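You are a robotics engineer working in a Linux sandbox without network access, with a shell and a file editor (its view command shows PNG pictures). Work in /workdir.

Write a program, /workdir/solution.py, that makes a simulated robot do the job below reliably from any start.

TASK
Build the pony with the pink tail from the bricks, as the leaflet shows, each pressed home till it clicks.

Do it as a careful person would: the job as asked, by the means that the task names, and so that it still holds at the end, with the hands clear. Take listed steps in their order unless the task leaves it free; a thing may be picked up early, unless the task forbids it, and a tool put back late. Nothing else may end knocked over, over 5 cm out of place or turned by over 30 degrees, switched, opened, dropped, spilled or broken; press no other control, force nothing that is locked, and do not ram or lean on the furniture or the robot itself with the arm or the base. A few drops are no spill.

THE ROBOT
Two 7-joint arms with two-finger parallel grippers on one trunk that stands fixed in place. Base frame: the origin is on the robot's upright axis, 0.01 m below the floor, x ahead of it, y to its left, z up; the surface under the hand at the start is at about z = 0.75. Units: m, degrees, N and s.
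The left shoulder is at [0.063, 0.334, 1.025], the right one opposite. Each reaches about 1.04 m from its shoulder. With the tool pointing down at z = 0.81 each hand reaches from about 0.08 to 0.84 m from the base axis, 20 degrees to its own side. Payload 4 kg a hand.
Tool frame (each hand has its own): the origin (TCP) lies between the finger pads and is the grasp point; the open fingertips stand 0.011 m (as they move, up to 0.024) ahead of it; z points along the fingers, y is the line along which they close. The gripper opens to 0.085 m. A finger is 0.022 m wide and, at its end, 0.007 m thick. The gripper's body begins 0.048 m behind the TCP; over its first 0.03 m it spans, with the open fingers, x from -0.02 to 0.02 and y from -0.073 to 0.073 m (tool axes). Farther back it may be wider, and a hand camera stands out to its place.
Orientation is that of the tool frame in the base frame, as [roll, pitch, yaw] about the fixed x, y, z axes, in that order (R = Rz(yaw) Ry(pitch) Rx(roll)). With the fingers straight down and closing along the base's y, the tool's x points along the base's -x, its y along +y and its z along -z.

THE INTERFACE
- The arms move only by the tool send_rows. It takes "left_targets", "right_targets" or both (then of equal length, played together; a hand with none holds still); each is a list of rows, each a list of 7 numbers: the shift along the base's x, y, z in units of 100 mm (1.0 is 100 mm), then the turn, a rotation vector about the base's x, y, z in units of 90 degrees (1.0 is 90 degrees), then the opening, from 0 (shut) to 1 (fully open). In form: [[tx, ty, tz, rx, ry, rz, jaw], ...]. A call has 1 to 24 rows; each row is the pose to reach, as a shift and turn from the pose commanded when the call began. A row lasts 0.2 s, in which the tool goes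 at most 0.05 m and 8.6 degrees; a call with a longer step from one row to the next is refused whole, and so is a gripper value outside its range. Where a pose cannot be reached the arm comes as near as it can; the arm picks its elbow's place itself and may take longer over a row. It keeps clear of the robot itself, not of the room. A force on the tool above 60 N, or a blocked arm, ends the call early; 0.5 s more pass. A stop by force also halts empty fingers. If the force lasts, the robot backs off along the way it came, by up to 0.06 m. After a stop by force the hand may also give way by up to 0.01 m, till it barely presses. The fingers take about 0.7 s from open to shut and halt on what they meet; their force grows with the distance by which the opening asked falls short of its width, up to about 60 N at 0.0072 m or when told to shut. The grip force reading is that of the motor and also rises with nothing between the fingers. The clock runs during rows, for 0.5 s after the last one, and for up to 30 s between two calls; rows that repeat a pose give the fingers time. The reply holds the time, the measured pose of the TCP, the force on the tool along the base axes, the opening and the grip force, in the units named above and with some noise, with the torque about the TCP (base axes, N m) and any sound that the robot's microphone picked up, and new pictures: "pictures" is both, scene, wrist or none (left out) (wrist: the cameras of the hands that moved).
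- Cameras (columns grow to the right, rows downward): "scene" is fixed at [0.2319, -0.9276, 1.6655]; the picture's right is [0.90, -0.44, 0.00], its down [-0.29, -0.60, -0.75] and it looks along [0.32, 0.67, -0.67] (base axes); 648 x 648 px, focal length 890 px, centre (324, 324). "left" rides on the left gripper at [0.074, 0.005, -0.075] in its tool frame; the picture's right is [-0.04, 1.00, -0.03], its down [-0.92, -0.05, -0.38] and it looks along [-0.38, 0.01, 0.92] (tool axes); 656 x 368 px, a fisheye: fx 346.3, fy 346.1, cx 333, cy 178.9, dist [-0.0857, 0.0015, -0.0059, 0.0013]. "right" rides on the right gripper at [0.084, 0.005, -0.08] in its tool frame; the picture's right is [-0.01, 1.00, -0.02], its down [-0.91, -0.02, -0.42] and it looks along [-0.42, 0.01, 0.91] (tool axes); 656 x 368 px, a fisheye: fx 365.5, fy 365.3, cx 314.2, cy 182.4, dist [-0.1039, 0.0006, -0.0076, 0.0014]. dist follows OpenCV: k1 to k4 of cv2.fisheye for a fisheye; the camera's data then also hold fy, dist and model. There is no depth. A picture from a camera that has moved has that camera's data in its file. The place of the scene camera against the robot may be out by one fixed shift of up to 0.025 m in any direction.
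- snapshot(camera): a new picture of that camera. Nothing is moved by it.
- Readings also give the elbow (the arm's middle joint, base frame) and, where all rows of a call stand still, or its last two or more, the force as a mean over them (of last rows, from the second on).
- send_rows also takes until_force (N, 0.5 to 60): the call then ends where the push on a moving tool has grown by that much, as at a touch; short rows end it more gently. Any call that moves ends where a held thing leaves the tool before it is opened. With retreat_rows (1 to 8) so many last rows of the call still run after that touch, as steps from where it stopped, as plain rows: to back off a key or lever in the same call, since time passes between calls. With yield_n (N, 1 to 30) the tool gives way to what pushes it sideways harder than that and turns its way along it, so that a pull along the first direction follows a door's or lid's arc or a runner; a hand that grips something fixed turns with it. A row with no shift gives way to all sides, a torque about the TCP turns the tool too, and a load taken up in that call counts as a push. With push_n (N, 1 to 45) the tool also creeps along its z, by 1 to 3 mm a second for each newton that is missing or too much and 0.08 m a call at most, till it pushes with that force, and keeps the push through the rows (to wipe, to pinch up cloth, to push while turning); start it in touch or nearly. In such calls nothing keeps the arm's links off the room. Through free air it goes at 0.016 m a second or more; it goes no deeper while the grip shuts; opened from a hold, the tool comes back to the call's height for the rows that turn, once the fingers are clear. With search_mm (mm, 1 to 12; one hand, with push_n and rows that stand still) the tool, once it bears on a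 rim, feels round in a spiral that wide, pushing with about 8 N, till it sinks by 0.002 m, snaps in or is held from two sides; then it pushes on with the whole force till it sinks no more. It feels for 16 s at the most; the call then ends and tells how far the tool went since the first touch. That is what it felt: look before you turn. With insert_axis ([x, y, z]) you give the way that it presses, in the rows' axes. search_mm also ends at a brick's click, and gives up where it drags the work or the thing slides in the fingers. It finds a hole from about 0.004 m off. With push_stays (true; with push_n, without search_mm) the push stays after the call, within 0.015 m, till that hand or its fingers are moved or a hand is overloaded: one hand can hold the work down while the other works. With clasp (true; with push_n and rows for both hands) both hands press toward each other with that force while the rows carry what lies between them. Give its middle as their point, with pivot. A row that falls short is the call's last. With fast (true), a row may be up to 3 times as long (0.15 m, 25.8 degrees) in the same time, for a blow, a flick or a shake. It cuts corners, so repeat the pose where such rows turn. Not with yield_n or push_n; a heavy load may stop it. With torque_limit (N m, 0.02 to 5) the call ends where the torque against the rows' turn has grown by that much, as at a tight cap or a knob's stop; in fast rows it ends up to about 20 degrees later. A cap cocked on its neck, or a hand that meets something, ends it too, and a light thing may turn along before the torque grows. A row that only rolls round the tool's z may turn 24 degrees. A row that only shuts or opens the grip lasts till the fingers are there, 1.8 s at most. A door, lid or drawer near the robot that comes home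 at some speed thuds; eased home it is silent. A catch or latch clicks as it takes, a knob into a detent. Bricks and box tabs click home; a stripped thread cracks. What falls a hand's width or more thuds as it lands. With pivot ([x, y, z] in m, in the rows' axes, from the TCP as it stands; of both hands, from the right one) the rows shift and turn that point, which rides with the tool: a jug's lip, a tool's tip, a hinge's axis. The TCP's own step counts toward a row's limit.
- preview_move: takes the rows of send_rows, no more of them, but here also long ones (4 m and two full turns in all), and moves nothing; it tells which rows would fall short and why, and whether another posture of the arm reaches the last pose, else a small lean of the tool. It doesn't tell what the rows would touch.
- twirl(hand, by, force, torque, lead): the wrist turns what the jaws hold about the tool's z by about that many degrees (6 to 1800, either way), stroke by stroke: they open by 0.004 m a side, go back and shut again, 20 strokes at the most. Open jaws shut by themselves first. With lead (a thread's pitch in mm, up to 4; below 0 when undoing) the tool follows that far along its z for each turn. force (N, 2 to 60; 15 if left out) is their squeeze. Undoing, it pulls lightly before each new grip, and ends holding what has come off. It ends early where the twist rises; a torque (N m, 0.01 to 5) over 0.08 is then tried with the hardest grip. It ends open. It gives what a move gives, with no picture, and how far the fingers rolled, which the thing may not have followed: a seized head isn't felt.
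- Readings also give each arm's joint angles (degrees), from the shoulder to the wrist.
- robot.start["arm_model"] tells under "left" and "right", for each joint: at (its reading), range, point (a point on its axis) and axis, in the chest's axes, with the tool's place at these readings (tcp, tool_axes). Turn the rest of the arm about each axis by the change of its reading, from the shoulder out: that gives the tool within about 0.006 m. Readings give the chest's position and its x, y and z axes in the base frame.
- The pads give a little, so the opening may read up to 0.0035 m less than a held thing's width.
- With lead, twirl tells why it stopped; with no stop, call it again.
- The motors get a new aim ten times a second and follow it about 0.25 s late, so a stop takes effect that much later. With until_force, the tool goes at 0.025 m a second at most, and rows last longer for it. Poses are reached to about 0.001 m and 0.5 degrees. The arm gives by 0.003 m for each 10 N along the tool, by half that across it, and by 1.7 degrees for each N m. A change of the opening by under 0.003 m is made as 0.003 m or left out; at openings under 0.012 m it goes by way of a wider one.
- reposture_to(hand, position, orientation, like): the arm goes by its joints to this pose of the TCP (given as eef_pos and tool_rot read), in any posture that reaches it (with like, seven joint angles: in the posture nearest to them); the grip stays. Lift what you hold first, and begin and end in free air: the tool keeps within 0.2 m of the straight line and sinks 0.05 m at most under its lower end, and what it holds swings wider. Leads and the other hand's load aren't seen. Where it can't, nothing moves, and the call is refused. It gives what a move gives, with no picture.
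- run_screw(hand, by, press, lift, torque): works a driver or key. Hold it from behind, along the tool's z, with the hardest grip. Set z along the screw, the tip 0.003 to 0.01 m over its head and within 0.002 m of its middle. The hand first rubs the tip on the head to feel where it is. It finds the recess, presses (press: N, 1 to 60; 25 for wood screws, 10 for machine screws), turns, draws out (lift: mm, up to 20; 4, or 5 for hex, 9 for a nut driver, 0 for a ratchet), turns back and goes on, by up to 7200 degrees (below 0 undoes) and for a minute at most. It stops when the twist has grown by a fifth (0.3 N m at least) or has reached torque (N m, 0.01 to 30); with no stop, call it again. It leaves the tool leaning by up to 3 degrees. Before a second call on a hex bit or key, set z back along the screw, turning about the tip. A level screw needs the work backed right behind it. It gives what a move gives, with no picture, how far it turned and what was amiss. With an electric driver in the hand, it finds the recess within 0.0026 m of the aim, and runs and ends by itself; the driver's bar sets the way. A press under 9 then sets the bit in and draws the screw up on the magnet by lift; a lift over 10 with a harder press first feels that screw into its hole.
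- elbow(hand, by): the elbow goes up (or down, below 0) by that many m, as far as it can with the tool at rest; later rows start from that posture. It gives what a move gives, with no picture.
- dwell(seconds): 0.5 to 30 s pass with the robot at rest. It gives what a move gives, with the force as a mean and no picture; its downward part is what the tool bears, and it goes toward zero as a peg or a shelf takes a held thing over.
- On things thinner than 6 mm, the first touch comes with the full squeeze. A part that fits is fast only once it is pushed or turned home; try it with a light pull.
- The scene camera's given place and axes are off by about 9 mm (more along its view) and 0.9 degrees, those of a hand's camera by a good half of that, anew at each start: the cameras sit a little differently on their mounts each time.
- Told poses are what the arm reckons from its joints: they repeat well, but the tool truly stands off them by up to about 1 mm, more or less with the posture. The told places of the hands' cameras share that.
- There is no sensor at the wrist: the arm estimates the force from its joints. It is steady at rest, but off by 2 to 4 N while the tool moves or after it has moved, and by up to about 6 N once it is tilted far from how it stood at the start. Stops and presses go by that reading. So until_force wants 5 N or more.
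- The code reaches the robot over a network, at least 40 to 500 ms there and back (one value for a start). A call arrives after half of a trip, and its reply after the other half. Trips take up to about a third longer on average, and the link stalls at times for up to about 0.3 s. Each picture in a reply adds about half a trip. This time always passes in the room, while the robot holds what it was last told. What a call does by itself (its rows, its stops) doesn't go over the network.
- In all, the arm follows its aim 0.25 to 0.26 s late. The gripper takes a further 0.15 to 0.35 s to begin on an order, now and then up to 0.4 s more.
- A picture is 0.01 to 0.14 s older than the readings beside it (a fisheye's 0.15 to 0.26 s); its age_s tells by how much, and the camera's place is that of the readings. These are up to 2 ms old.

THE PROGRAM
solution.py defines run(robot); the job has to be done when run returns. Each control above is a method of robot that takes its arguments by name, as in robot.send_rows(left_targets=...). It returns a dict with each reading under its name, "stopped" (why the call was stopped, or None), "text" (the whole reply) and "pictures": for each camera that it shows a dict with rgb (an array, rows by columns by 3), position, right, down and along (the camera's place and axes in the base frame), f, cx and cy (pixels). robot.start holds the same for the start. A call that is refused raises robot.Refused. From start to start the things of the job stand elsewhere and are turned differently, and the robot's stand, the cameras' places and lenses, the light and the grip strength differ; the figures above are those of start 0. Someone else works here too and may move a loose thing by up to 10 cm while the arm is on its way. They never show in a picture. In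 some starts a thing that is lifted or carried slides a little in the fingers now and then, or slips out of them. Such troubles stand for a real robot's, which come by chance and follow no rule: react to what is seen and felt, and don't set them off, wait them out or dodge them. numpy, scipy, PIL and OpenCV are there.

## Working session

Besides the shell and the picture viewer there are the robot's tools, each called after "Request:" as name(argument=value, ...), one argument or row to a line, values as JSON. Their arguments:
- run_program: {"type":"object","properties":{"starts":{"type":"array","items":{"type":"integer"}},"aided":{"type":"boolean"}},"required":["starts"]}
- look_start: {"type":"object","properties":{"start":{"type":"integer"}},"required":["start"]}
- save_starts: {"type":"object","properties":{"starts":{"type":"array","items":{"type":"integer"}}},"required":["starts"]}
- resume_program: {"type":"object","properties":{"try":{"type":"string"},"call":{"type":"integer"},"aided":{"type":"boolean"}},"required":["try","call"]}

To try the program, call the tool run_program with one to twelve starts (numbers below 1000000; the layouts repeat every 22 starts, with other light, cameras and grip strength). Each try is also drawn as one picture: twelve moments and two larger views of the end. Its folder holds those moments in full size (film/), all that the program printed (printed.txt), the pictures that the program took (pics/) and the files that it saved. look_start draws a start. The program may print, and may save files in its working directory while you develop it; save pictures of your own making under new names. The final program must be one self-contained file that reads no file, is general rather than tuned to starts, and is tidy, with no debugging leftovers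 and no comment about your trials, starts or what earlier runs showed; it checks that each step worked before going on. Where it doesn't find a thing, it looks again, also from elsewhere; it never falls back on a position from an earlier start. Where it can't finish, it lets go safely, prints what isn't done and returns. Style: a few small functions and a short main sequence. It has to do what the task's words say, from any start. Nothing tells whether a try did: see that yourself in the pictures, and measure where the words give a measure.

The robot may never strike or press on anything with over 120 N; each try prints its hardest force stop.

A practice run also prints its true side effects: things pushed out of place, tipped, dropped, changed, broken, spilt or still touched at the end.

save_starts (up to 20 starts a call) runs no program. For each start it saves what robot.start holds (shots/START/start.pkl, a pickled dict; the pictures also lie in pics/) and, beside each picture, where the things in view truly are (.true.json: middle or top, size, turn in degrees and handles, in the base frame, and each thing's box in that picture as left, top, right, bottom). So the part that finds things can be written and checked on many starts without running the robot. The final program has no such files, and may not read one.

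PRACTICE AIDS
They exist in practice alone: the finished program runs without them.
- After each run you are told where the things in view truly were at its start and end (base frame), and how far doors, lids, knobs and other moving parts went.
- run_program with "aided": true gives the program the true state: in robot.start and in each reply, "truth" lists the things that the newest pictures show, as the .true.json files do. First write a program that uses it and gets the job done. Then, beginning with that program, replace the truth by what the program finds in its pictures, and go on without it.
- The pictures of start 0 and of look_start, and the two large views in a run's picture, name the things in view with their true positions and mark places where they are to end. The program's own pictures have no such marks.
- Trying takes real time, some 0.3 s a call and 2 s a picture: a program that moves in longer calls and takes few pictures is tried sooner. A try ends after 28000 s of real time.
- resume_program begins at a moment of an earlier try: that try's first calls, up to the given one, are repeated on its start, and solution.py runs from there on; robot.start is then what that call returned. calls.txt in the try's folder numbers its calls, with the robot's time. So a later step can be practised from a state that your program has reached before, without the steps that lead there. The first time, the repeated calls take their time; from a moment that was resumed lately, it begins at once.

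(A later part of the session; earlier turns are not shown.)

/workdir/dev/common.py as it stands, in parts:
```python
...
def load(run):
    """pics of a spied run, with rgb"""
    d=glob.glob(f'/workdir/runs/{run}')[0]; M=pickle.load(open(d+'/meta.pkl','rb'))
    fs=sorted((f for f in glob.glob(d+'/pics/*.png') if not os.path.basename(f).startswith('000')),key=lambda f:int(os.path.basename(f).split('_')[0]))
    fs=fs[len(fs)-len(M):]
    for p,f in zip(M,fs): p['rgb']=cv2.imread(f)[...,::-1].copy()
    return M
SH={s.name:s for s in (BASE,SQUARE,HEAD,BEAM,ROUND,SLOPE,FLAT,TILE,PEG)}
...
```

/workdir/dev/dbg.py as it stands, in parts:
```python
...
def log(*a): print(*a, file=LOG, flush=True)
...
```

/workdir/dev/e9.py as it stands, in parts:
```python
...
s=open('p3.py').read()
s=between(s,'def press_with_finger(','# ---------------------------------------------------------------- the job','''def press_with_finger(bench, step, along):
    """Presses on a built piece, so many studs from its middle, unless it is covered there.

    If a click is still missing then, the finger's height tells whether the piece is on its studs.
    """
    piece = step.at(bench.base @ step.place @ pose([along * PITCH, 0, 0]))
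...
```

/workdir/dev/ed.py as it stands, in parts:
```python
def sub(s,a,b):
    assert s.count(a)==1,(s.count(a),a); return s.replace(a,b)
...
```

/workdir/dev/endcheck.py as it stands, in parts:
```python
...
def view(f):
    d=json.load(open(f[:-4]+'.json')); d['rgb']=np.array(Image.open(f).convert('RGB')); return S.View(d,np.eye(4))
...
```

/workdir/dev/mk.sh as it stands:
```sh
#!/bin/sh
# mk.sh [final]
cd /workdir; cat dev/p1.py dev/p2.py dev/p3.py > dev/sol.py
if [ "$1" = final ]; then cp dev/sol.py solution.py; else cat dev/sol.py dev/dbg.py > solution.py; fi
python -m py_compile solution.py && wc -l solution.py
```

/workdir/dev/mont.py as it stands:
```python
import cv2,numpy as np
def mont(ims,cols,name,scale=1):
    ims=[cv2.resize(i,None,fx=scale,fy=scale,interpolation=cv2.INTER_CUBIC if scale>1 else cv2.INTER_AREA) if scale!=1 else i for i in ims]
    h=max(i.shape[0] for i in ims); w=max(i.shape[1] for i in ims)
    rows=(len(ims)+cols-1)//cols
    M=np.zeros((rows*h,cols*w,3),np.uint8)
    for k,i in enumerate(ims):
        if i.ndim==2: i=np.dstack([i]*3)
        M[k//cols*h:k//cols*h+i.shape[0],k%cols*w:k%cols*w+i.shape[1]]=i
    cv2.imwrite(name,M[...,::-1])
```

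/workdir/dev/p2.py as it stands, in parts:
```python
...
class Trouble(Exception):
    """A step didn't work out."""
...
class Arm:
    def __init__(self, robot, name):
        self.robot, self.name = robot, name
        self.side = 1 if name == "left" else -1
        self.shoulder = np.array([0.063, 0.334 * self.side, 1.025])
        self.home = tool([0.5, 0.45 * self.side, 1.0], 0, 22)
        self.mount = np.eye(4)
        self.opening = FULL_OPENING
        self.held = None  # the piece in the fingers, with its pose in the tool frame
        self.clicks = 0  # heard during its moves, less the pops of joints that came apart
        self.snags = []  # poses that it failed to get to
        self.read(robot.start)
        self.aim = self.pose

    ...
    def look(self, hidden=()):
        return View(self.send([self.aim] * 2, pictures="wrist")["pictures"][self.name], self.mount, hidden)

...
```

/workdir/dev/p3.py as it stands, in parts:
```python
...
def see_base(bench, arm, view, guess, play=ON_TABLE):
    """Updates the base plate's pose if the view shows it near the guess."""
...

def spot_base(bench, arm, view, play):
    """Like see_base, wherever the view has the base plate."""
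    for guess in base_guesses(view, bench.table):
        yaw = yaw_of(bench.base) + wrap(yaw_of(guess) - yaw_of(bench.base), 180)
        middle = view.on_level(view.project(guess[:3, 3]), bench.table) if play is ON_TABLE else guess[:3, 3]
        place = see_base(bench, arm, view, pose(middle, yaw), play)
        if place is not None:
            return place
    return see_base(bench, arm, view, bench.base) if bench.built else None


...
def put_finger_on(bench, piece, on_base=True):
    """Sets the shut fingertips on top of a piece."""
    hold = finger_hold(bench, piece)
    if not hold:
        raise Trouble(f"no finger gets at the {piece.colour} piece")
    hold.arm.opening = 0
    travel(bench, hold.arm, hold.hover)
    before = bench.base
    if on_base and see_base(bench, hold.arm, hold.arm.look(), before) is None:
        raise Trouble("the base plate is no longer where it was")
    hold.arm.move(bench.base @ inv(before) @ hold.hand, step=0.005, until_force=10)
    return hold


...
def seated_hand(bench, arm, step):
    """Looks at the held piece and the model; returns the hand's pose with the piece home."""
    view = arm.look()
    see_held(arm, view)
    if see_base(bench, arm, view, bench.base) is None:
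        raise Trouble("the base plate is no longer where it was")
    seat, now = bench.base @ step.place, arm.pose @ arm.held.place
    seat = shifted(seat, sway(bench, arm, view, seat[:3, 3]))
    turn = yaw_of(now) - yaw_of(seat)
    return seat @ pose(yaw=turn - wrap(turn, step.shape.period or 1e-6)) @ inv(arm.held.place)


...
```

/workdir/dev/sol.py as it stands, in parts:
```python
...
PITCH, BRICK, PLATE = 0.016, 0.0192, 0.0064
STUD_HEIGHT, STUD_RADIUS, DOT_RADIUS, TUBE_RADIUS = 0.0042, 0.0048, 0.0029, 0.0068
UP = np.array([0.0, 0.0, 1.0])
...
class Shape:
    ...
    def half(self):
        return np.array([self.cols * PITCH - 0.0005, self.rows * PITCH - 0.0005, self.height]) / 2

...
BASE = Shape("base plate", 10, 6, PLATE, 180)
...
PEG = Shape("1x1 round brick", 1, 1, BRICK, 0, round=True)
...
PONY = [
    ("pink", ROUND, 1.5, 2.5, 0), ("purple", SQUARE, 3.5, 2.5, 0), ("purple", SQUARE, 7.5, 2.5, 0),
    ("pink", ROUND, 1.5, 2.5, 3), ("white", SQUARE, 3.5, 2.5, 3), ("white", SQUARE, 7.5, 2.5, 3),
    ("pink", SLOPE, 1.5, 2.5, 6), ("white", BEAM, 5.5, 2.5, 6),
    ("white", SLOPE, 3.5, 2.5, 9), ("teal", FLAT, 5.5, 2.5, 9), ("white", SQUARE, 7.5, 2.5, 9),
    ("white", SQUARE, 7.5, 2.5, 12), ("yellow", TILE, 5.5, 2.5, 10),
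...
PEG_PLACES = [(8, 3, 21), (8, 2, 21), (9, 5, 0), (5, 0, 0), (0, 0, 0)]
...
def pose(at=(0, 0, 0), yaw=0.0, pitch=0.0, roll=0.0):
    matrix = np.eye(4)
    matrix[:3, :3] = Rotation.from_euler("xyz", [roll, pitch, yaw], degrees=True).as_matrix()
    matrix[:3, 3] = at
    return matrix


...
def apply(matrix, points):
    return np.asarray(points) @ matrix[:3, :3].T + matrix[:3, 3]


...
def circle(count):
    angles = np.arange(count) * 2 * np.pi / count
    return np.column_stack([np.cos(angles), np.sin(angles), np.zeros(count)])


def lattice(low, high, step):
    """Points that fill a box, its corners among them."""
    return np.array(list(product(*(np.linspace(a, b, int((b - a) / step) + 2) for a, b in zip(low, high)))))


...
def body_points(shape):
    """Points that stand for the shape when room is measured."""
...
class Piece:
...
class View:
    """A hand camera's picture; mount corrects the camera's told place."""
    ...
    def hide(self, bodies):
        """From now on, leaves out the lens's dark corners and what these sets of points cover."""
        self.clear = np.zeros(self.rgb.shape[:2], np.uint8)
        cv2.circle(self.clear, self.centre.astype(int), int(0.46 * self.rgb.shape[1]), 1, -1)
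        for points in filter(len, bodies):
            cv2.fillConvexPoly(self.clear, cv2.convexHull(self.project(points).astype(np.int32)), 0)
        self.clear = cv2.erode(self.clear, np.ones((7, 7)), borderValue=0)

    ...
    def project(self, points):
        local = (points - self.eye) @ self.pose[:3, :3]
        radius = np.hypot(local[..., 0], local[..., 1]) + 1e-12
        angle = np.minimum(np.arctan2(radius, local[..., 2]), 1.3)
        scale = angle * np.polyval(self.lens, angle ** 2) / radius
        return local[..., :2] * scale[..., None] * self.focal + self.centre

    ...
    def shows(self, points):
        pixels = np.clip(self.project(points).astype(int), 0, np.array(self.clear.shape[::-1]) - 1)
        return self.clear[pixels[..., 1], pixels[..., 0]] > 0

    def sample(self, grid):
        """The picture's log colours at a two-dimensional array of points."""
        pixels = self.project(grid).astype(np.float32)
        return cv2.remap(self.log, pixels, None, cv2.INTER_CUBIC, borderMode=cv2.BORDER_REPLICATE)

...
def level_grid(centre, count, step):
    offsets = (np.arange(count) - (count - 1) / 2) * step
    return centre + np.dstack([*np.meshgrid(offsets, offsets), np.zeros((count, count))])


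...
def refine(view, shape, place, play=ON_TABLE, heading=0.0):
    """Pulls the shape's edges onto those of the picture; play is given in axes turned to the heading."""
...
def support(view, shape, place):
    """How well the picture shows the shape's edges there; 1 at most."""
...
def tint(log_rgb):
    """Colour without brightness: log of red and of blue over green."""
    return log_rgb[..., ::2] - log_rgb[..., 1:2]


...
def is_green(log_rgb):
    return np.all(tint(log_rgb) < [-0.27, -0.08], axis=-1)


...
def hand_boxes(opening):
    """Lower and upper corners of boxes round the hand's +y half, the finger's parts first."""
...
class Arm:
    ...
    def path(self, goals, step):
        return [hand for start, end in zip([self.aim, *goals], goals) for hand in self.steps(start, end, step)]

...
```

```bash
cd /workdir && ls runs/040_start162 | head -20; grep -v '^   #' runs/040_start162/log.txt | head -90 | cut -c1-220; cat dev/pp.py
```

```text
calls.pkl
calls.txt
film
film.png
log.txt
meta.pkl
pics
printed.txt
solution.py
  base NONE sup -0.04 seen 1.00
  base [641.1, -32.2, 751.3] -87.42 change [0.6, 0.3, 2.9] sup 0.52 seen 0.85
  base [638.3, -30.5, 748.7] -87.41 change [-0.2, -0.2, -0.3] sup 0.72 seen 1.00
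  base [637.6, -30.0, 748.3] -87.49 change [0.8, -0.4, -1.3] sup 0.77 seen 1.00
  base [640.1, -33.0, 748.5] -87.47 change [-0.1, -0.1, 0.0] sup 0.78 seen 1.00
  base [639.4, -32.3, 749.0] -87.50 change [0.1, -0.1, -0.5] sup 0.76 seen 1.00
  base [637.4, -32.9, 748.0] -87.57 change [0.6, 0.3, -0.8] sup 0.79 seen 1.00
MOUNT [-0.3, 0.3, 6.2] [639.2, -31.5, 742.5] -87.7 0.7
  base [636.4, -32.5, 737.0] -88.01 change [-0.0, -0.3, 0.6] sup 0.50 seen 1.00
  base [641.7, -30.3, 736.8] -87.97 change [-0.3, 0.4, -0.5] sup 0.80 seen 1.00
  base [641.8, -31.4, 737.1] -87.83 change [1.0, 0.4, -1.0] sup 0.74 seen 1.00
  base [638.7, -34.4, 736.8] -88.09 change [-0.1, -0.1, -0.3] sup 0.75 seen 1.00
  base [637.7, -33.4, 736.8] -87.97 change [0.1, -0.3, -0.3] sup 0.70 seen 1.00
  base [638.8, -34.0, 736.6] -87.84 change [0.9, -0.5, -0.8] sup 0.75 seen 1.00
MOUNT [-3.9, -0.2, -5.7] [638.5, -30.7, 742.6] -87.5 0.4
PEGS byyrr 3
FIND effort 0 12 views 295 s 20 of 20 
PLAN 0 pink round brick | right  az-6 tilt26 reach0.647 cost0.6 at[828.0, -184.0, 743.0] up1.00 -> right  az3 tilt26 reach0.554 cost2.7 at[636.0, 17.0, 749.0] up1.00 final 0 s
  held [-8.1, 0.4, 32.1] change [0.6, 0.4, 0.6] [ 0.  -0.  -0.1] like 0.74
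  base [638.9, -30.8, 742.7] -87.51 change [0.3, -0.1, 0.2] sup 0.64 seen 0.81
  seat 630.0 17.3 781.4
  held [-8.2, 0.3, 32.0] change [-0.1, -0.1, -0.2] [-0.  -0.1  0.1] like 0.77
  base [638.7, -30.9, 742.7] -87.55 change [-0.1, -0.2, 0.1] sup 0.69 seen 0.60
  seat 630.0 17.0 781.3
  press
  pressed
PLAN 1 purple 2x2 brick | left  az-9 tilt26 reach0.581 cost0.5 at[774.0, 211.0, 743.0] up1.00 -> left  az-88 tilt26 reach0.607 cost2.9 at[638.0, -15.0, 749.0] up1.00 final 0 s
  held [-9.1, 0.1, 31.8] change [-0.4, 0.1, 0.2] [ 0. -0.  0.] like 0.81
  base NONE sup 0.74 seen 0.57
TROUBLE the base plate is no longer where it was
  base [638.4, -31.8, 742.6] -87.93 change [0.0, -0.4, 0.1] sup 0.58 seen 0.92
  base [638.2, -30.3, 742.6] -87.66 change [0.0, -0.2, 0.0] sup 0.48 seen 0.92
PLAN 1 purple 2x2 brick | left  az-30 tilt26 reach0.503 cost0.4 at[528.0, -104.0, 743.0] up1.00 -> left  az-88 tilt26 reach0.606 cost2.9 at[638.0, -14.0, 749.0] up1.00 final 0 s
  held [-8.8, 0.0, 32.1] change [0.0, 0.0, 0.5] [-0.  -0.   0.1] like 0.80
  base [638.8, -31.4, 742.4] -87.86 change [0.6, -1.1, -0.1] sup 0.73 seen 0.57
  seat 638.0 -9.2 781.6
  held [-8.8, 0.0, 32.3] change [-0.1, -0.0, 0.3] [-0.  -0.1  0.1] like 0.82
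  base NONE sup 0.77 seen 0.53
TROUBLE the base plate is no longer where it was
  base [638.5, -31.5, 742.6] -87.91 change [-0.0, -0.5, 0.0] sup 0.59 seen 0.92
  base [638.1, -30.4, 742.6] -87.67 change [-0.1, -0.0, 0.1] sup 0.47 seen 0.92
PLAN 1 purple 2x2 brick | left  az-30 tilt26 reach0.503 cost0.4 at[528.0, -104.0, 743.0] up1.00 -> left  az-88 tilt26 reach0.606 cost2.9 at[637.0, -14.0, 749.0] up1.00 final 0 s
  held [-9.0, 0.5, 31.9] change [-0.2, 0.5, 0.4] [-0.1 -0.1  0.1] like 0.80
  base NONE sup 0.74 seen 0.57
TROUBLE the base plate is no longer where it was
  base [638.6, -31.7, 742.7] -87.87 change [-0.0, -0.5, 0.1] sup 0.61 seen 0.92
  base [637.9, -30.4, 742.5] -87.66 change [-0.1, -0.1, 0.0] sup 0.46 seen 0.92
PLAN 1 purple 2x2 brick | left  az-30 tilt26 reach0.503 cost0.4 at[528.0, -104.0, 743.0] up1.00 -> left  az-88 tilt26 reach0.606 cost2.9 at[637.0, -14.0, 749.0] up1.00 final 0 s
  held [-8.5, 0.0, 32.4] change [0.2, 0.0, 0.8] [-0.  -0.1  0.1] like 0.78
  base [638.7, -31.5, 742.4] -87.85 change [0.8, -1.1, -0.2] sup 0.74 seen 0.57
  seat 637.9 -8.9 781.8
  held [-8.7, -0.1, 32.6] change [-0.2, -0.1, 0.2] [-0.  -0.1  0.1] like 0.80
  base NONE sup 0.75 seen 0.53
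TROUBLE the base plate is no longer where it was
  base [638.6, -31.1, 742.6] -87.89 change [-0.2, -0.1, 0.1] sup 0.61 seen 0.92
  base [638.3, -30.3, 742.6] -87.66 change [0.1, -0.2, 0.0] sup 0.49 seen 0.92
PLAN 1 purple 2x2 brick | left  az-30 tilt26 reach0.503 cost0.4 at[528.0, -104.0, 743.0] up1.00 -> left  az-88 tilt26 reach0.606 cost2.9 at[638.0, -14.0, 749.0] up1.00 final 0 s
  held [-9.3, -0.0, 31.8] change [-0.6, -0.0, 0.2] [-0.1  0.1  0.1] like 0.77
  base NONE sup 0.74 seen 0.57
TROUBLE the base plate is no longer where it was
  base [638.7, -31.1, 742.6] -87.80 change [-0.1, -0.6, 0.1] sup 0.61 seen 0.92
  base [638.1, -30.2, 742.6] -87.64 change [-0.1, -0.2, 0.0] sup 0.46 seen 0.92
PLAN 1 purple 2x2 brick | left  az-30 tilt26 reach0.503 cost0.4 at[528.0, -104.0, 743.0] up1.00 -> left  az-88 tilt26 reach0.606 cost2.9 at[637.0, -14.0, 749.0] up1.00 final 0 s
  held [-8.9, 0.1, 32.1] change [-0.1, 0.1, 0.5] [-0.  -0.1  0.1] like 0.80
  base NONE sup 0.73 seen 0.57
TROUBLE the base plate is no longer where it was
  base [638.7, -31.0, 742.6] -87.90 change [-0.1, -0.2, 0.1] sup 0.59 seen 0.92
  base [638.1, -30.2, 742.6] -87.72 change [0.0, -0.0, 0.0] sup 0.46 seen 0.92
PLAN 1 purple 2x2 brick | left  az-30 tilt26 reach0.503 cost0.4 at[528.0, -104.0, 743.0] up1.00 -> left  az-88 tilt26 reach0.606 cost2.9 at[637.0, -14.0, 749.0] up1.00 final 0 s
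  held [-8.6, -0.0, 32.3] change [0.2, -0.0, 0.7] [ 0.  -0.2 -0. ] like 0.78
  base NONE sup 0.74 seen 0.57
TROUBLE the base plate is no longer where it was
  base [638.7, -31.2, 742.5] -87.82 change [-0.0, -0.2, 0.0] sup 0.60 seen 0.92
  base [637.9, -30.2, 742.6] -87.64 change [-0.1, -0.2, 0.0] sup 0.49 seen 0.92
PLAN 1 purple 2x2 brick | left  az-30 tilt26 reach0.503 cost0.4 at[528.0, -104.0, 743.0] up1.00 -> left  az-88 tilt26 reach0.606 cost2.9 at[637.0, -14.0, 749.0] up1.00 final 0 s
  held [-8.8, 0.2, 32.2] change [0.0, 0.2, 0.6] [-0.  -0.   0.1] like 0.77
  base NONE sup 0.74 seen 0.57
TROUBLE the base plate is no longer where it was
  base [638.6, -31.4, 742.6] -87.86 change [-0.1, -0.4, 0.1] sup 0.59 seen 0.92
  base [638.3, -30.0, 742.6] -87.72 change [-0.1, -0.2, 0.0] sup 0.47 seen 0.92
PLAN 1 purple 2x2 brick | left  az-30 tilt26 reach0.503 cost0.4 at[528.0, -104.0, 743.0] up1.00 -> left  az-88 tilt26 reach0.606 cost2.9 at[638.0, -14.0, 749.0] up1.00 final 0 s
  held [-8.9, -0.0, 31.8] change [-0.1, -0.0, 0.2] [-0. -0.  0.] like 0.80
  base NONE sup 0.73 seen 0.57
TROUBLE the base plate is no longer where it was
  base [638.8, -31.4, 742.7] -87.90 change [-0.1, -0.5, 0.1] sup 0.58 seen 0.92
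  base [638.0, -30.1, 742.6] -87.67 change [0.0, -0.2, 0.0] sup 0.46 seen 0.92
PLAN 1 purple 2x2 brick | left  az-30 tilt26 reach0.503 cost0.4 at[528.0, -104.0, 743.0] up1.00 -> left  az-88 tilt26 reach0.606 cost2.9 at[637.0, -14.0, 749.0] up1.00 final 0 s
TROUBLE the fingers missed the purple 2x2 brick
  base [638.2, -30.0, 742.6] -87.67 change [-0.1, -0.1, 0.0] sup 0.47 seen 0.92
FIND effort 1 4 views 1 s 1 of 1 ['purple 2x2 brick [525.0, -154.0, 743.0] [ 0. -0.  1.] [0.65, 0.64, 0.53]']
# pp.py RUN n0 n1 : montage of pictures taken in calls n0..n1, with fits
from common import *
M=load(sys.argv[1]); a,b=int(sys.argv[2]),int(sys.argv[3]); k=int(sys.argv[4]) if len(sys.argv)>4 else 1
ims=[]
for p in M:
    if a<=p['n']<=b:
        v=View(p,p.get('mount',np.eye(4)))
        if k==1: im=p['rgb'].copy(); org=np.array([0,0])
        else:
            c=v.project(apply(p['tcp'],0.03*UP)).astype(int); w,h=328//k*2//2,184//k*2//2+20
            org=np.clip(c-[w,h],0,[656-2*w,368-2*h]); im=cv2.resize(p['rgb'][org[1]:org[1]+2*h,org[0]:org[0]+2*w],None,fx=k,fy=k,interpolation=cv2.INTER_CUBIC)
        if len(sys.argv)<=5:
            for name,pl,vp in p.get('fits',[]): draw(im,v,SH[name],pl,(255,0,255) if name!='base plate' else (255,255,0),k,org)
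        cv2.putText(im,f"#{p['n']} {p['hand'][0]}",(5,20),0,0.6,(255,0,0),2); ims.append(im)
print(len(ims)); mont(ims,3 if len(ims)>4 else 2,'/workdir/m.png')
```

```bash
cd /workdir/dev && grep -n "base NONE" -B3 ../runs/040_start162/log.txt | grep pictures | cut -c1-60 | head; cat common.py | head -50
```

```text
4-   #4 t19.9 send l {'pictures': 'wrist'} p[619.6, -0.3, 98
118-   #91 t244.7 send l {'pictures': 'wrist'} p[638.2, -9.0
160-   #124 t321.2 send l {'pictures': 'wrist'} p[638.1, -11
195-   #153 t390.7 send l {'pictures': 'wrist'} p[638.1, -8.
236-   #185 t465.7 send l {'pictures': 'wrist'} p[637.6, -11
271-   #214 t535.6 send l {'pictures': 'wrist'} p[637.1, -8.
306-   #243 t605.4 send l {'pictures': 'wrist'} p[637.0, -8.
341-   #272 t674.6 send l {'pictures': 'wrist'} p[636.9, -8.
376-   #301 t743.7 send l {'pictures': 'wrist'} p[637.4, -8.
411-   #330 t813.5 send l {'pictures': 'wrist'} p[637.5, -7.
import sys,pickle,time; sys.path.insert(0,'/workdir/dev')
from sol import *
from mont import mont
CAL=pickle.load(open('/workdir/data/cal.pkl','rb'))
STARTS=(0,2,5,7,8,10,12,13,15,18,19,33)
def kind(t):
    n=t['name']; c=n.split()[0]
    sh=BASE if 'base' in n else ROUND if 'round' in n else BEAM if 'six' in n else HEAD if 'three' in n else SLOPE if 'slope' in n else FLAT if 'plate' in n else TILE if 'tile' in n else SQUARE
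    return c,sh
def tpose(t): return pose([*t['centre'][:2],t['foot_top_z'][0]],t['yaw']+180*('slope' in t['name']))
def draw(im,v,sh,pl,col=(255,0,0),k=1,org=(0,0)):
    pts=visible_edges(sh,pl,v.eye)
    for q in (v.project(pts[0][~pts[4]])-org+0.5)*k-0.5:
        x,y=int(round(q[0])),int(round(q[1]))
        if 0<=x<im.shape[1] and 0<=y<im.shape[0]: im[y:y+1+(k>2),x:x+1+(k>2)]=col
def crop(v,sh,pl,r=60,k=3,extra=(),plain=False):
    c=v.project(apply(pl,sh.half[2]*UP)).astype(int); im=cv2.copyMakeBorder(v.rgb,300,300,300,300,0)
    c=np.clip(c,-100,[756,468])
    im=cv2.resize(im[c[1]-r+300:c[1]+r+300,c[0]-r+300:c[0]+r+300],None,fx=k,fy=k,interpolation=cv2.INTER_CUBIC)
    if not plain: draw(im,v,sh,pl,(255,0,0),k,c-r)
    for s,p,col in extra: draw(im,v,s,p,col,k,c-r)
    return im
import glob,json,os
def load(run):
    """pics of a spied run, with rgb"""
    d=glob.glob(f'/workdir/runs/{run}')[0]; M=pickle.load(open(d+'/meta.pkl','rb'))
    fs=sorted((f for f in glob.glob(d+'/pics/*.png') if not os.path.basename(f).startswith('000')),key=lambda f:int(os.path.basename(f).split('_')[0]))
    fs=fs[len(fs)-len(M):]
    for p,f in zip(M,fs): p['rgb']=cv2.imread(f)[...,::-1].copy()
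    return M
SH={s.name:s for s in (BASE,SQUARE,HEAD,BEAM,ROUND,SLOPE,FLAT,TILE,PEG)}
def mounts(M):
    out={}
    for p in M:
        if p.get('mount') is not None: out[p['hand']]=p['mount']
    return out
```

```bash
cd /workdir/dev && cat > t_162.py <<'E'
from common import *
M=load('040_start162')
ims=[]
for p in M:
    if p['n'] in (91,124):
        v=View(p,p['mount'])
        place=[f[1] for f in p['fits'] if f[0]=='base plate'][0]
        place=refine(v,BASE,place)
        grid = level_grid(PLATE * UP, 28, PITCH / 2)
        g=is_green(v.sample(apply(place,grid)))
        im=cv2.resize(p['rgb'],None,fx=1.5,fy=1.5)
        ins=np.all(np.abs(grid[...,:2])<BASE.half[:2],axis=2)
        for q,a,b in zip(v.project(apply(place,grid)).reshape(-1,2)*1.5,g.ravel(),ins.ravel()):
            if a!=b: cv2.circle(im,q.astype(int),3,(255,0,0) if b else (0,0,255),-1)
        ims.append(im)
        m=is_green(v.log); ims.append(cv2.resize(np.dstack([m*255]*3).astype(np.uint8),None,fx=1.5,fy=1.5))
        print(np.round(np.median(tint(v.sample(apply(place,grid)))[~ins&g],axis=0),2),np.round(np.median(tint(v.sample(apply(place,grid)))[ins&g],axis=0),2))
mont(ims,2,'/workdir/m.png')
E
python t_162.py
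```

```text
[-0.62 -0.19] [-0.63 -0.2 ]
[nan nan] [-0.63 -0.19]
numpy/_core/fromnumeric.py:3860: RuntimeWarning: Mean of empty slice.
  return _methods._mean(a, axis=axis, dtype=dtype,
numpy/_core/_methods.py:136: RuntimeWarning: invalid value encountered in divide
  ret = um.true_divide(
```

View /workdir/m.png

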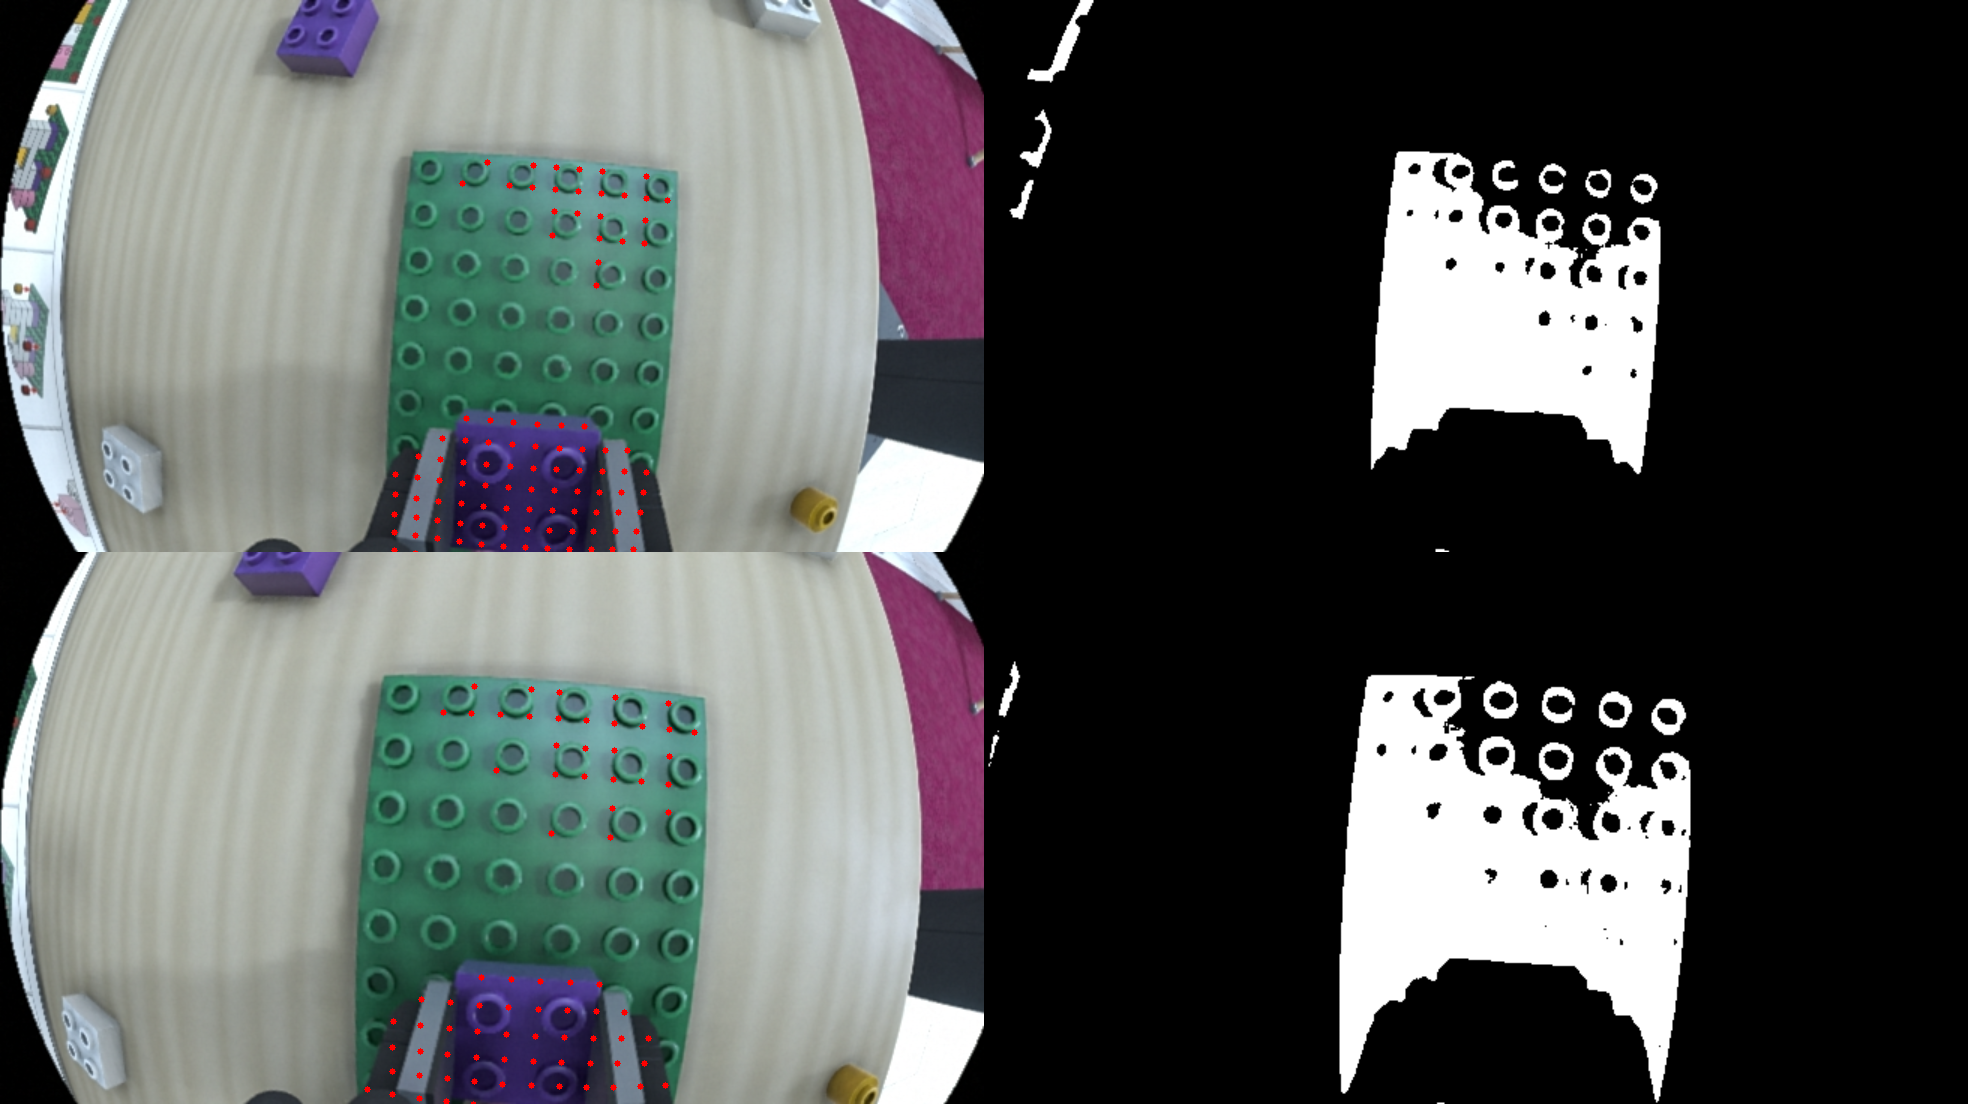

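```bash
cd /workdir/dev && cat > t_glare.py <<'E'
from common import *
import re
from multiprocessing import Pool
PARTS=PONY+[('red',PEG,*p) for p in PEG_PLACES]
ST=[Piece(c,s,pose([(col-4.5)*PITCH,(row-2.5)*PITCH,(l+1)*PLATE])) for c,s,col,row,l in PARTS]
def old(view,place):
    grid = level_grid(PLATE * UP, 28, PITCH / 2)
    green, seen = is_green(view.sample(apply(place, grid))), view.shows(apply(place, grid))
    wrong = [np.sum(seen & (green != np.all(np.abs(grid[..., :2] - slip) < BASE.half[:2], axis=2))) for slip in [(0, 0), *circle(4)[:, :2] * PITCH]]
    return min(wrong[1:])-wrong[0]
def mk(r,h):
  def new(view,place):
    grid = level_grid((PLATE+h) * UP, 14, PITCH).reshape(-1,1,3)+circle(4)*r
    green, seen = is_green(view.sample(apply(place, grid))), view.shows(apply(place, grid))
    wrong = [np.sum(seen & (green != np.all(np.abs(grid[..., :2] - slip) < BASE.half[:2], axis=2))) for slip in [(0, 0), *circle(4)[:, :2] * PITCH]]
    return min(wrong[1:])-wrong[0]
  return new
def cell(view,place):
    studs = level_grid((PLATE+STUD_HEIGHT/2) * UP, 14, PITCH).reshape(-1,1,3)
    rims=apply(place,studs+circle(8)*STUD_RADIUS)
    green, seen = is_green(view.sample(rims)).sum(axis=1)>2, view.shows(rims).sum(axis=1)>5
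    wrong = [np.sum(seen & (green != np.all(np.abs(studs[:,0, :2] - slip) < BASE.half[:2], axis=1))) for slip in [(0, 0), *circle(4)[:, :2] * PITCH]]
    return 4*(min(wrong[1:])-wrong[0])
FS=[old,mk(0.0044,STUD_HEIGHT),mk(0.0048,STUD_HEIGHT/2),mk(0.004,STUD_HEIGHT/2),cell]
def one(run):
    nb={}; k=0
    for l in open(f'/workdir/runs/{run}/log.txt'):
        m=re.match(r'PLAN (\d+)',l)
        if m: k=int(m[1])
        m=re.match(r'   #(\d+)',l)
        if m: nb[int(m[1])]=k
    out=[]
    for p in load(run):
        b=[f for f in p.get('fits',[]) if f[0]=='base plate']
        if not b or p['n']<40: continue
        v=View(p,p['mount']); place=refine(v,BASE,b[-1][1])
        parts=[apply(p['tcp'],lattice(*box,1)*[1,s,1]) for box in hand_boxes(p['width'])[:3] for s in (1,-1)]
        parts+=[apply(f[1],body_points(SH[f[0]])) for f in p['fits'] if f[0]!='base plate']
        v.hide(parts+[apply(place,s.points) for s in ST[:nb[p['n']]]])
        if support(v,BASE,place)<0.35: continue
        out.append((run,p['n'],[f(v,place) for f in FS],[[f(v,place@pose(s*PITCH)) for s in circle(4)] for f in FS]))
    return out
if __name__=='__main__':
    runs=[os.path.basename(d) for d in sorted(glob.glob('/workdir/runs/0[34][680]_*'))]
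    runs=[r for r in runs if os.path.exists(f'/workdir/runs/{r}/meta.pkl') and r[:3] in ('036','038','040')]
    with Pool(4) as P: R=sum(P.map(one,runs),[])
    pickle.dump(R,open('/tmp/glare.pkl','wb'))
    good=np.array([r[2] for r in R]); bad=np.array([r[3] for r in R])
    print(len(R))
    for i in range(len(FS)):
        print(i,'true rejected',np.sum(good[:,i]<=-5),'<0',np.sum(good[:,i]<0),'min',np.sort(good[:,i])[:12],'false accepted %',(100*np.mean(bad[:,i]>-5,axis=0)).round(1))
E
nproc; time python t_glare.py
```

```text
2
1702
0 true rejected 9 <0 18 min [-10  -8  -8  -8  -8  -6  -6  -6  -6  -4  -4  -2] false accepted % [1.8 0.2 3.9 0.8]
1 true rejected 0 <0 6 min [-3 -2 -2 -2 -1 -1  0  0  0  0  0  0] false accepted % [2.1 0.2 3.1 0.5]
2 true rejected 0 <0 6 min [-2 -2 -2 -2 -1 -1  0  0  0  0  0  0] false accepted % [2.  0.2 2.8 0.8]
3 true rejected 0 <0 5 min [-2 -2 -1 -1 -1  0  0  0  0  0  0  0] false accepted % [2.1 0.2 2.8 0.8]
4 true rejected 0 <0 0 min [0 0 0 0 0 0 0 0 0 0 0 0] false accepted % [3.6 0.5 4.6 2.8]
real	1m22.654s
user	2m37.167s
sys	0m2.936s
```

```bash
cd /workdir/dev && cat ed.py && cp p1.py p1_v7.py && cp p2.py p2_v7.py && cp p3.py p3_v7.py && cat > e11.py <<'E'
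from ed import *
sub('p1.py', """    grid = level_grid(PLATE * UP, 28, PITCH / 2)
    green, seen = is_green(view.sample(apply(place, grid))), view.shows(apply(place, grid))
    wrong = [np.sum(seen & (green != np.all(np.abs(grid[..., :2] - slip) < BASE.half[:2], axis=2)))
""", """    rims = level_grid((PLATE + STUD_HEIGHT / 2) * UP, 14, PITCH).reshape(-1, 1, 3) + circle(4) * STUD_RADIUS
    green, seen = is_green(view.sample(apply(place, rims))), view.shows(apply(place, rims))  # glare spares the rims
    wrong = [np.sum(seen & (green != np.all(np.abs(rims[..., :2] - slip) < BASE.half[:2], axis=2)))
""")
sub('p2.py', "# poses that it failed to get to", "# poses that it failed to get to, or to see from")
sub('p3.py', """def spot_base(bench, arm, view, play):""", """def check_base(bench, arm, view):
    if see_base(bench, arm, view, bench.base) is None:
        arm.snags.append(arm.aim)
        raise Trouble("the base plate isn't seen where it was")


def spot_base(bench, arm, view, play):""")
sub('p3.py', """    if on_base and see_base(bench, hold.arm, hold.arm.look(), before) is None:
        raise Trouble("the base plate is no longer where it was")
""", """    if on_base:
        check_base(bench, hold.arm, hold.arm.look())
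""")
sub('p3.py', """    if see_base(bench, arm, view, bench.base) is None:
        raise Trouble("the base plate is no longer where it was")
    seat, now""", """    check_base(bench, arm, view)
    seat, now""")
E
python e11.py; cd ..; sh dev/mk.sh final; awk 'length>120' solution.py; python -m pyflakes solution.py 2>/dev/null; grep -n "print(" solution.py; diff <(cat dev/p1_v7.py dev/p2_v7.py dev/p3_v7.py) solution.py; grep -v '^   #' runs/040_start162/log.txt | sed -n 86,100p | cut -c1-200; grep -n "fingers missed" -B8 runs/040_start162/log.txt | cut -c1-200
```

```text
def sub(s,a,b):
    assert s.count(a)==1,(s.count(a),a); return s.replace(a,b)
def between(s,a,b,new):
    i=s.index(a); j=s.index(b,i) if b else len(s); return s[:i]+new+s[j:]
1503 solution.py
1401:        print("A click wasn't heard, though no piece stands high or gives to a finger; going on.")
1487:            print(f"Trying again: {trouble}.")
1497:        print("The pony is built, with every piece pressed home.")
1501:        print(f"The pony isn't finished: {trouble}. Still to go on: {names or 'nothing else'}.")
  base [638.0, -30.1, 742.6] -87.67 change [0.0, -0.2, 0.0] sup 0.46 seen 0.92
PLAN 1 purple 2x2 brick | left  az-30 tilt26 reach0.503 cost0.4 at[528.0, -104.0, 743.0] up1.00 -> left  az-88 tilt26 reach0.606 cost2.9 at[637.0, -14.0, 749.0] up1.00 final 0 s
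TROUBLE the fingers missed the purple 2x2 brick
  base [638.2, -30.0, 742.6] -87.67 change [-0.1, -0.1, 0.0] sup 0.47 seen 0.92
FIND effort 1 4 views 1 s 1 of 1 ['purple 2x2 brick [525.0, -154.0, 743.0] [ 0. -0.  1.] [0.65, 0.64, 0.53]']
PLAN 1 purple 2x2 brick | right  az-7 tilt26 reach0.566 cost0.6 at[735.0, -159.0, 743.0] up1.00 -> right  az92 tilt26 reach0.608 cost3.0 at[638.0, -14.0, 749.0] up1.00 final 0 s
  held [-9.2, 0.0, 31.8] change [-0.4, 0.0, 0.3] [-0.  -0.   0.1] like 0.73
  base [638.1, -30.6, 742.8] -87.78 change [-0.0, -0.5, 0.3] sup 0.70 seen 0.40
  seat 637.7 -20.3 781.6
  held [-9.2, 0.1, 32.2] change [-0.0, 0.0, 0.4] [ 0.   0.1 -0.1] like 0.75
  base [638.2, -30.2, 742.6] -87.73 change [0.1, 0.3, 0.1] sup 0.74 seen 0.35
  seat 637.7 -20.0 782.0
  press
  pressed
PLAN 2 purple 2x2 brick | right  az66 tilt26 reach0.409 cost1.2 at[525.0, -154.0, 743.0] up1.00 -> right  az2 tilt26 reach0.504 cost2.7 at[640.0, -78.0, 749.0] up1.00 final 0 s
437-   #350 t863.5 send r {} p[499.8, -450.2, 999.8] F[1.1, -1.2, -2.9] w0.0853 j[-31, 10, -12, 109, -8, 40, 24] ez1.44  
438-   #351 t864.8 repo r {} p[499.9, -450.1, 999.9] F[1.4, -1.1, -2.6] w0.0853 j[-35, 11, -17, 109, -6, 40, 23] ez1.44  
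439-   #352 t869.5 send l {} p[498.0, -86.5, 843.2] F[0.9, -2.6, -0.3] w0.0452 j[44, 39, -5, 99, 32, 20, -45] ez1.35  
440-   #353 t870.8 send l {'pictures': 'wrist'} p[498.0, -86.3, 843.4] F[0.9, -2.6, -0.3] w0.0452 j[44, 39, -5, 99, 31, 20, -45] ez1.35  
441-   #354 t872.4 send l {} p[507.5, -93.6, 816.0] F[-0.2, -2.4, -0.8] w0.0452 j[45, 42, -3, 98, 32, 17, -46] ez1.34  
442-   #355 t875.0 send l {'until_force': 12} p[522.1, -101.0, 774.6] F[0.8, -2.2, -0.4] w0.0452 j[46, 48, 0, 95, 33, 13, -47] ez1.31  
443-   #356 t877.5 send l {} p[522.1, -101.0, 775.0] F[0.9, -2.2, -0.6] w0.0 j[46, 48, 0, 96, 33, 13, -47] ez1.31  
444-   #357 t879.6 send l {} p[522.1, -101.0, 775.0] F[0.9, -2.3, -0.5] w0.046 j[46, 48, 0, 96, 33, 13, -47] ez1.31  
445:TROUBLE the fingers missed the purple 2x2 brickTraceback (most recent call last):
  File "/workdir/dev/e11.py", line 2, in <module>
    sub('p1.py', """    grid = level_grid(PLATE * UP, 28, PITCH / 2)
    ~~~^^^^^^^^^^^^^^^^^^^^^^^^^^^^^^^^^^^^^^^^^^^^^^^^^^^^^^^^^^^^^
        green, seen = is_green(view.sample(apply(place, grid))), view.shows(apply(place, grid))
        ^^^^^^^^^^^^^^^^^^^^^^^^^^^^^^^^^^^^^^^^^^^^^^^^^^^^^^^^^^^^^^^^^^^^^^^^^^^^^^^^^^^^^^^
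    ...<3 lines>...
        wrong = [np.sum(seen & (green != np.all(np.abs(rims[..., :2] - slip) < BASE.half[:2], axis=2)))
        ^^^^^^^^^^^^^^^^^^^^^^^^^^^^^^^^^^^^^^^^^^^^^^^^^^^^^^^^^^^^^^^^^^^^^^^^^^^^^^^^^^^^^^^^^^^^^^^
    """)
    ^^^^
  File "/workdir/dev/ed.py", line 2, in sub
    assert s.count(a)==1,(s.count(a),a); return s.replace(a,b)
           ^^^^^^^^^^^^^
AssertionError: (0, '    grid = level_grid(PLATE * UP, 28, PITCH / 2)\n    green, seen = is_green(view.sample(apply(place, grid))), view.shows(apply(place, grid))\n    wrong = [np.sum(seen & (green != np.all(np.abs(grid[..., :2] - slip) < BASE.half[:2], axis=2)))\n')
```

```bash
cd /workdir/dev && sed -i 's/^from ed import \*/import ed\ndef sub(f,a,b):\n    s=ed.sub(open(f).read(),a,b); open(f,"w").write(s)/' e11.py && python e11.py; cd ..; sh dev/mk.sh final; awk 'length>120' solution.py; diff <(cat dev/p1_v7.py dev/p2_v7.py dev/p3_v7.py) solution.py; cat dev/endcheck.py
```

```text
1508 solution.py
454,456c454,456
<     grid = level_grid(PLATE * UP, 28, PITCH / 2)
<     green, seen = is_green(view.sample(apply(place, grid))), view.shows(apply(place, grid))
<     wrong = [np.sum(seen & (green != np.all(np.abs(grid[..., :2] - slip) < BASE.half[:2], axis=2)))
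---
>     rims = level_grid((PLATE + STUD_HEIGHT / 2) * UP, 14, PITCH).reshape(-1, 1, 3) + circle(4) * STUD_RADIUS
>     green, seen = is_green(view.sample(apply(place, rims))), view.shows(apply(place, rims))  # glare spares the rims
>     wrong = [np.sum(seen & (green != np.all(np.abs(rims[..., :2] - slip) < BASE.half[:2], axis=2)))
698c698
<         self.snags = []  # poses that it failed to get to
---
>         self.snags = []  # poses that it failed to get to, or to see from
1025a1026,1031
> def check_base(bench, arm, view):
>     if see_base(bench, arm, view, bench.base) is None:
>         arm.snags.append(arm.aim)
>         raise Trouble("the base plate isn't seen where it was")
> 
> 
1255,1256c1261,1262
<     if on_base and see_base(bench, hold.arm, hold.arm.look(), before) is None:
<         raise Trouble("the base plate is no longer where it was")
---
>     if on_base:
>         check_base(bench, hold.arm, hold.arm.look())
1314,1315c1320
<     if see_base(bench, arm, view, bench.base) is None:
<         raise Trouble("the base plate is no longer where it was")
---
>     check_base(bench, arm, view)
"""endcheck.py RUNGLOB [first last] -> m.png: leaflet panel | last close-ups | end frame"""
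import sys, glob, json, importlib.util, numpy as np, cv2
from PIL import Image
spec=importlib.util.spec_from_file_location('S','dev/sol.py'); S=importlib.util.module_from_spec(spec); sys.modules['S']=S; spec.loader.exec_module(S)
runs=sorted(glob.glob('runs/'+sys.argv[1]))
if len(sys.argv)>2: runs=runs[int(sys.argv[2]):int(sys.argv[3])]
def view(f):
    d=json.load(open(f[:-4]+'.json')); d['rgb']=np.array(Image.open(f).convert('RGB')); return S.View(d,np.eye(4))
rows=[]
H=260
for r in runs:
    pics=sorted(glob.glob(r+'/pics/*.png'),key=lambda f:int(f.split('/')[-1].split('_')[0]))
    best=None
    for f in [p for p in pics[3:26] if 'right' in p]:
        v=view(f)
        for size,c,_ in S.panels(v,0.745):
            if best is None or size>best[0]: best=(size,v,c)
    _,v,c=best; px=v.project(c); m=px.mean(0); w=np.ptp(px,axis=0).max()*0.65
    a=cv2.resize(cv2.getRectSubPix(v.rgb,(int(2*w),int(2*w*0.8)),tuple(map(float,m))),(int(H/0.8),H),interpolation=cv2.INTER_CUBIC)
    b=cv2.resize(view(pics[-2]).rgb,(int(H*656/368),H),interpolation=cv2.INTER_AREA)
    e=np.array(Image.open(sorted(glob.glob(r+'/film/*.png'))[-1]).convert('RGB'))
    g=S.is_green(np.log(e.astype(np.float32)+12)).astype(np.float32)
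    s0=np.array(Image.open(sorted(glob.glob(r+'/film/*.png'))[0]).convert('RGB'))
    ch=cv2.GaussianBlur((np.abs(e.astype(float)-s0).sum(2)>60).astype(np.float32),(0,0),12)
    y,x=np.unravel_index(np.argmax(cv2.GaussianBlur(g,(0,0),18)*(ch+0.05)),g.shape)
    cc=cv2.resize(cv2.getRectSubPix(e,(100,100),(float(x),float(y-5))),(H,H),interpolation=cv2.INTER_CUBIC)
    row=np.hstack([a,b,cc]); row=(255*(row/255)**0.75).astype(np.uint8)
    cv2.putText(row,r.split('start')[-1],(4,20),0,0.7,(255,0,0),2); rows.append(row)
Image.fromarray(np.vstack(rows)).save('m.png')
```

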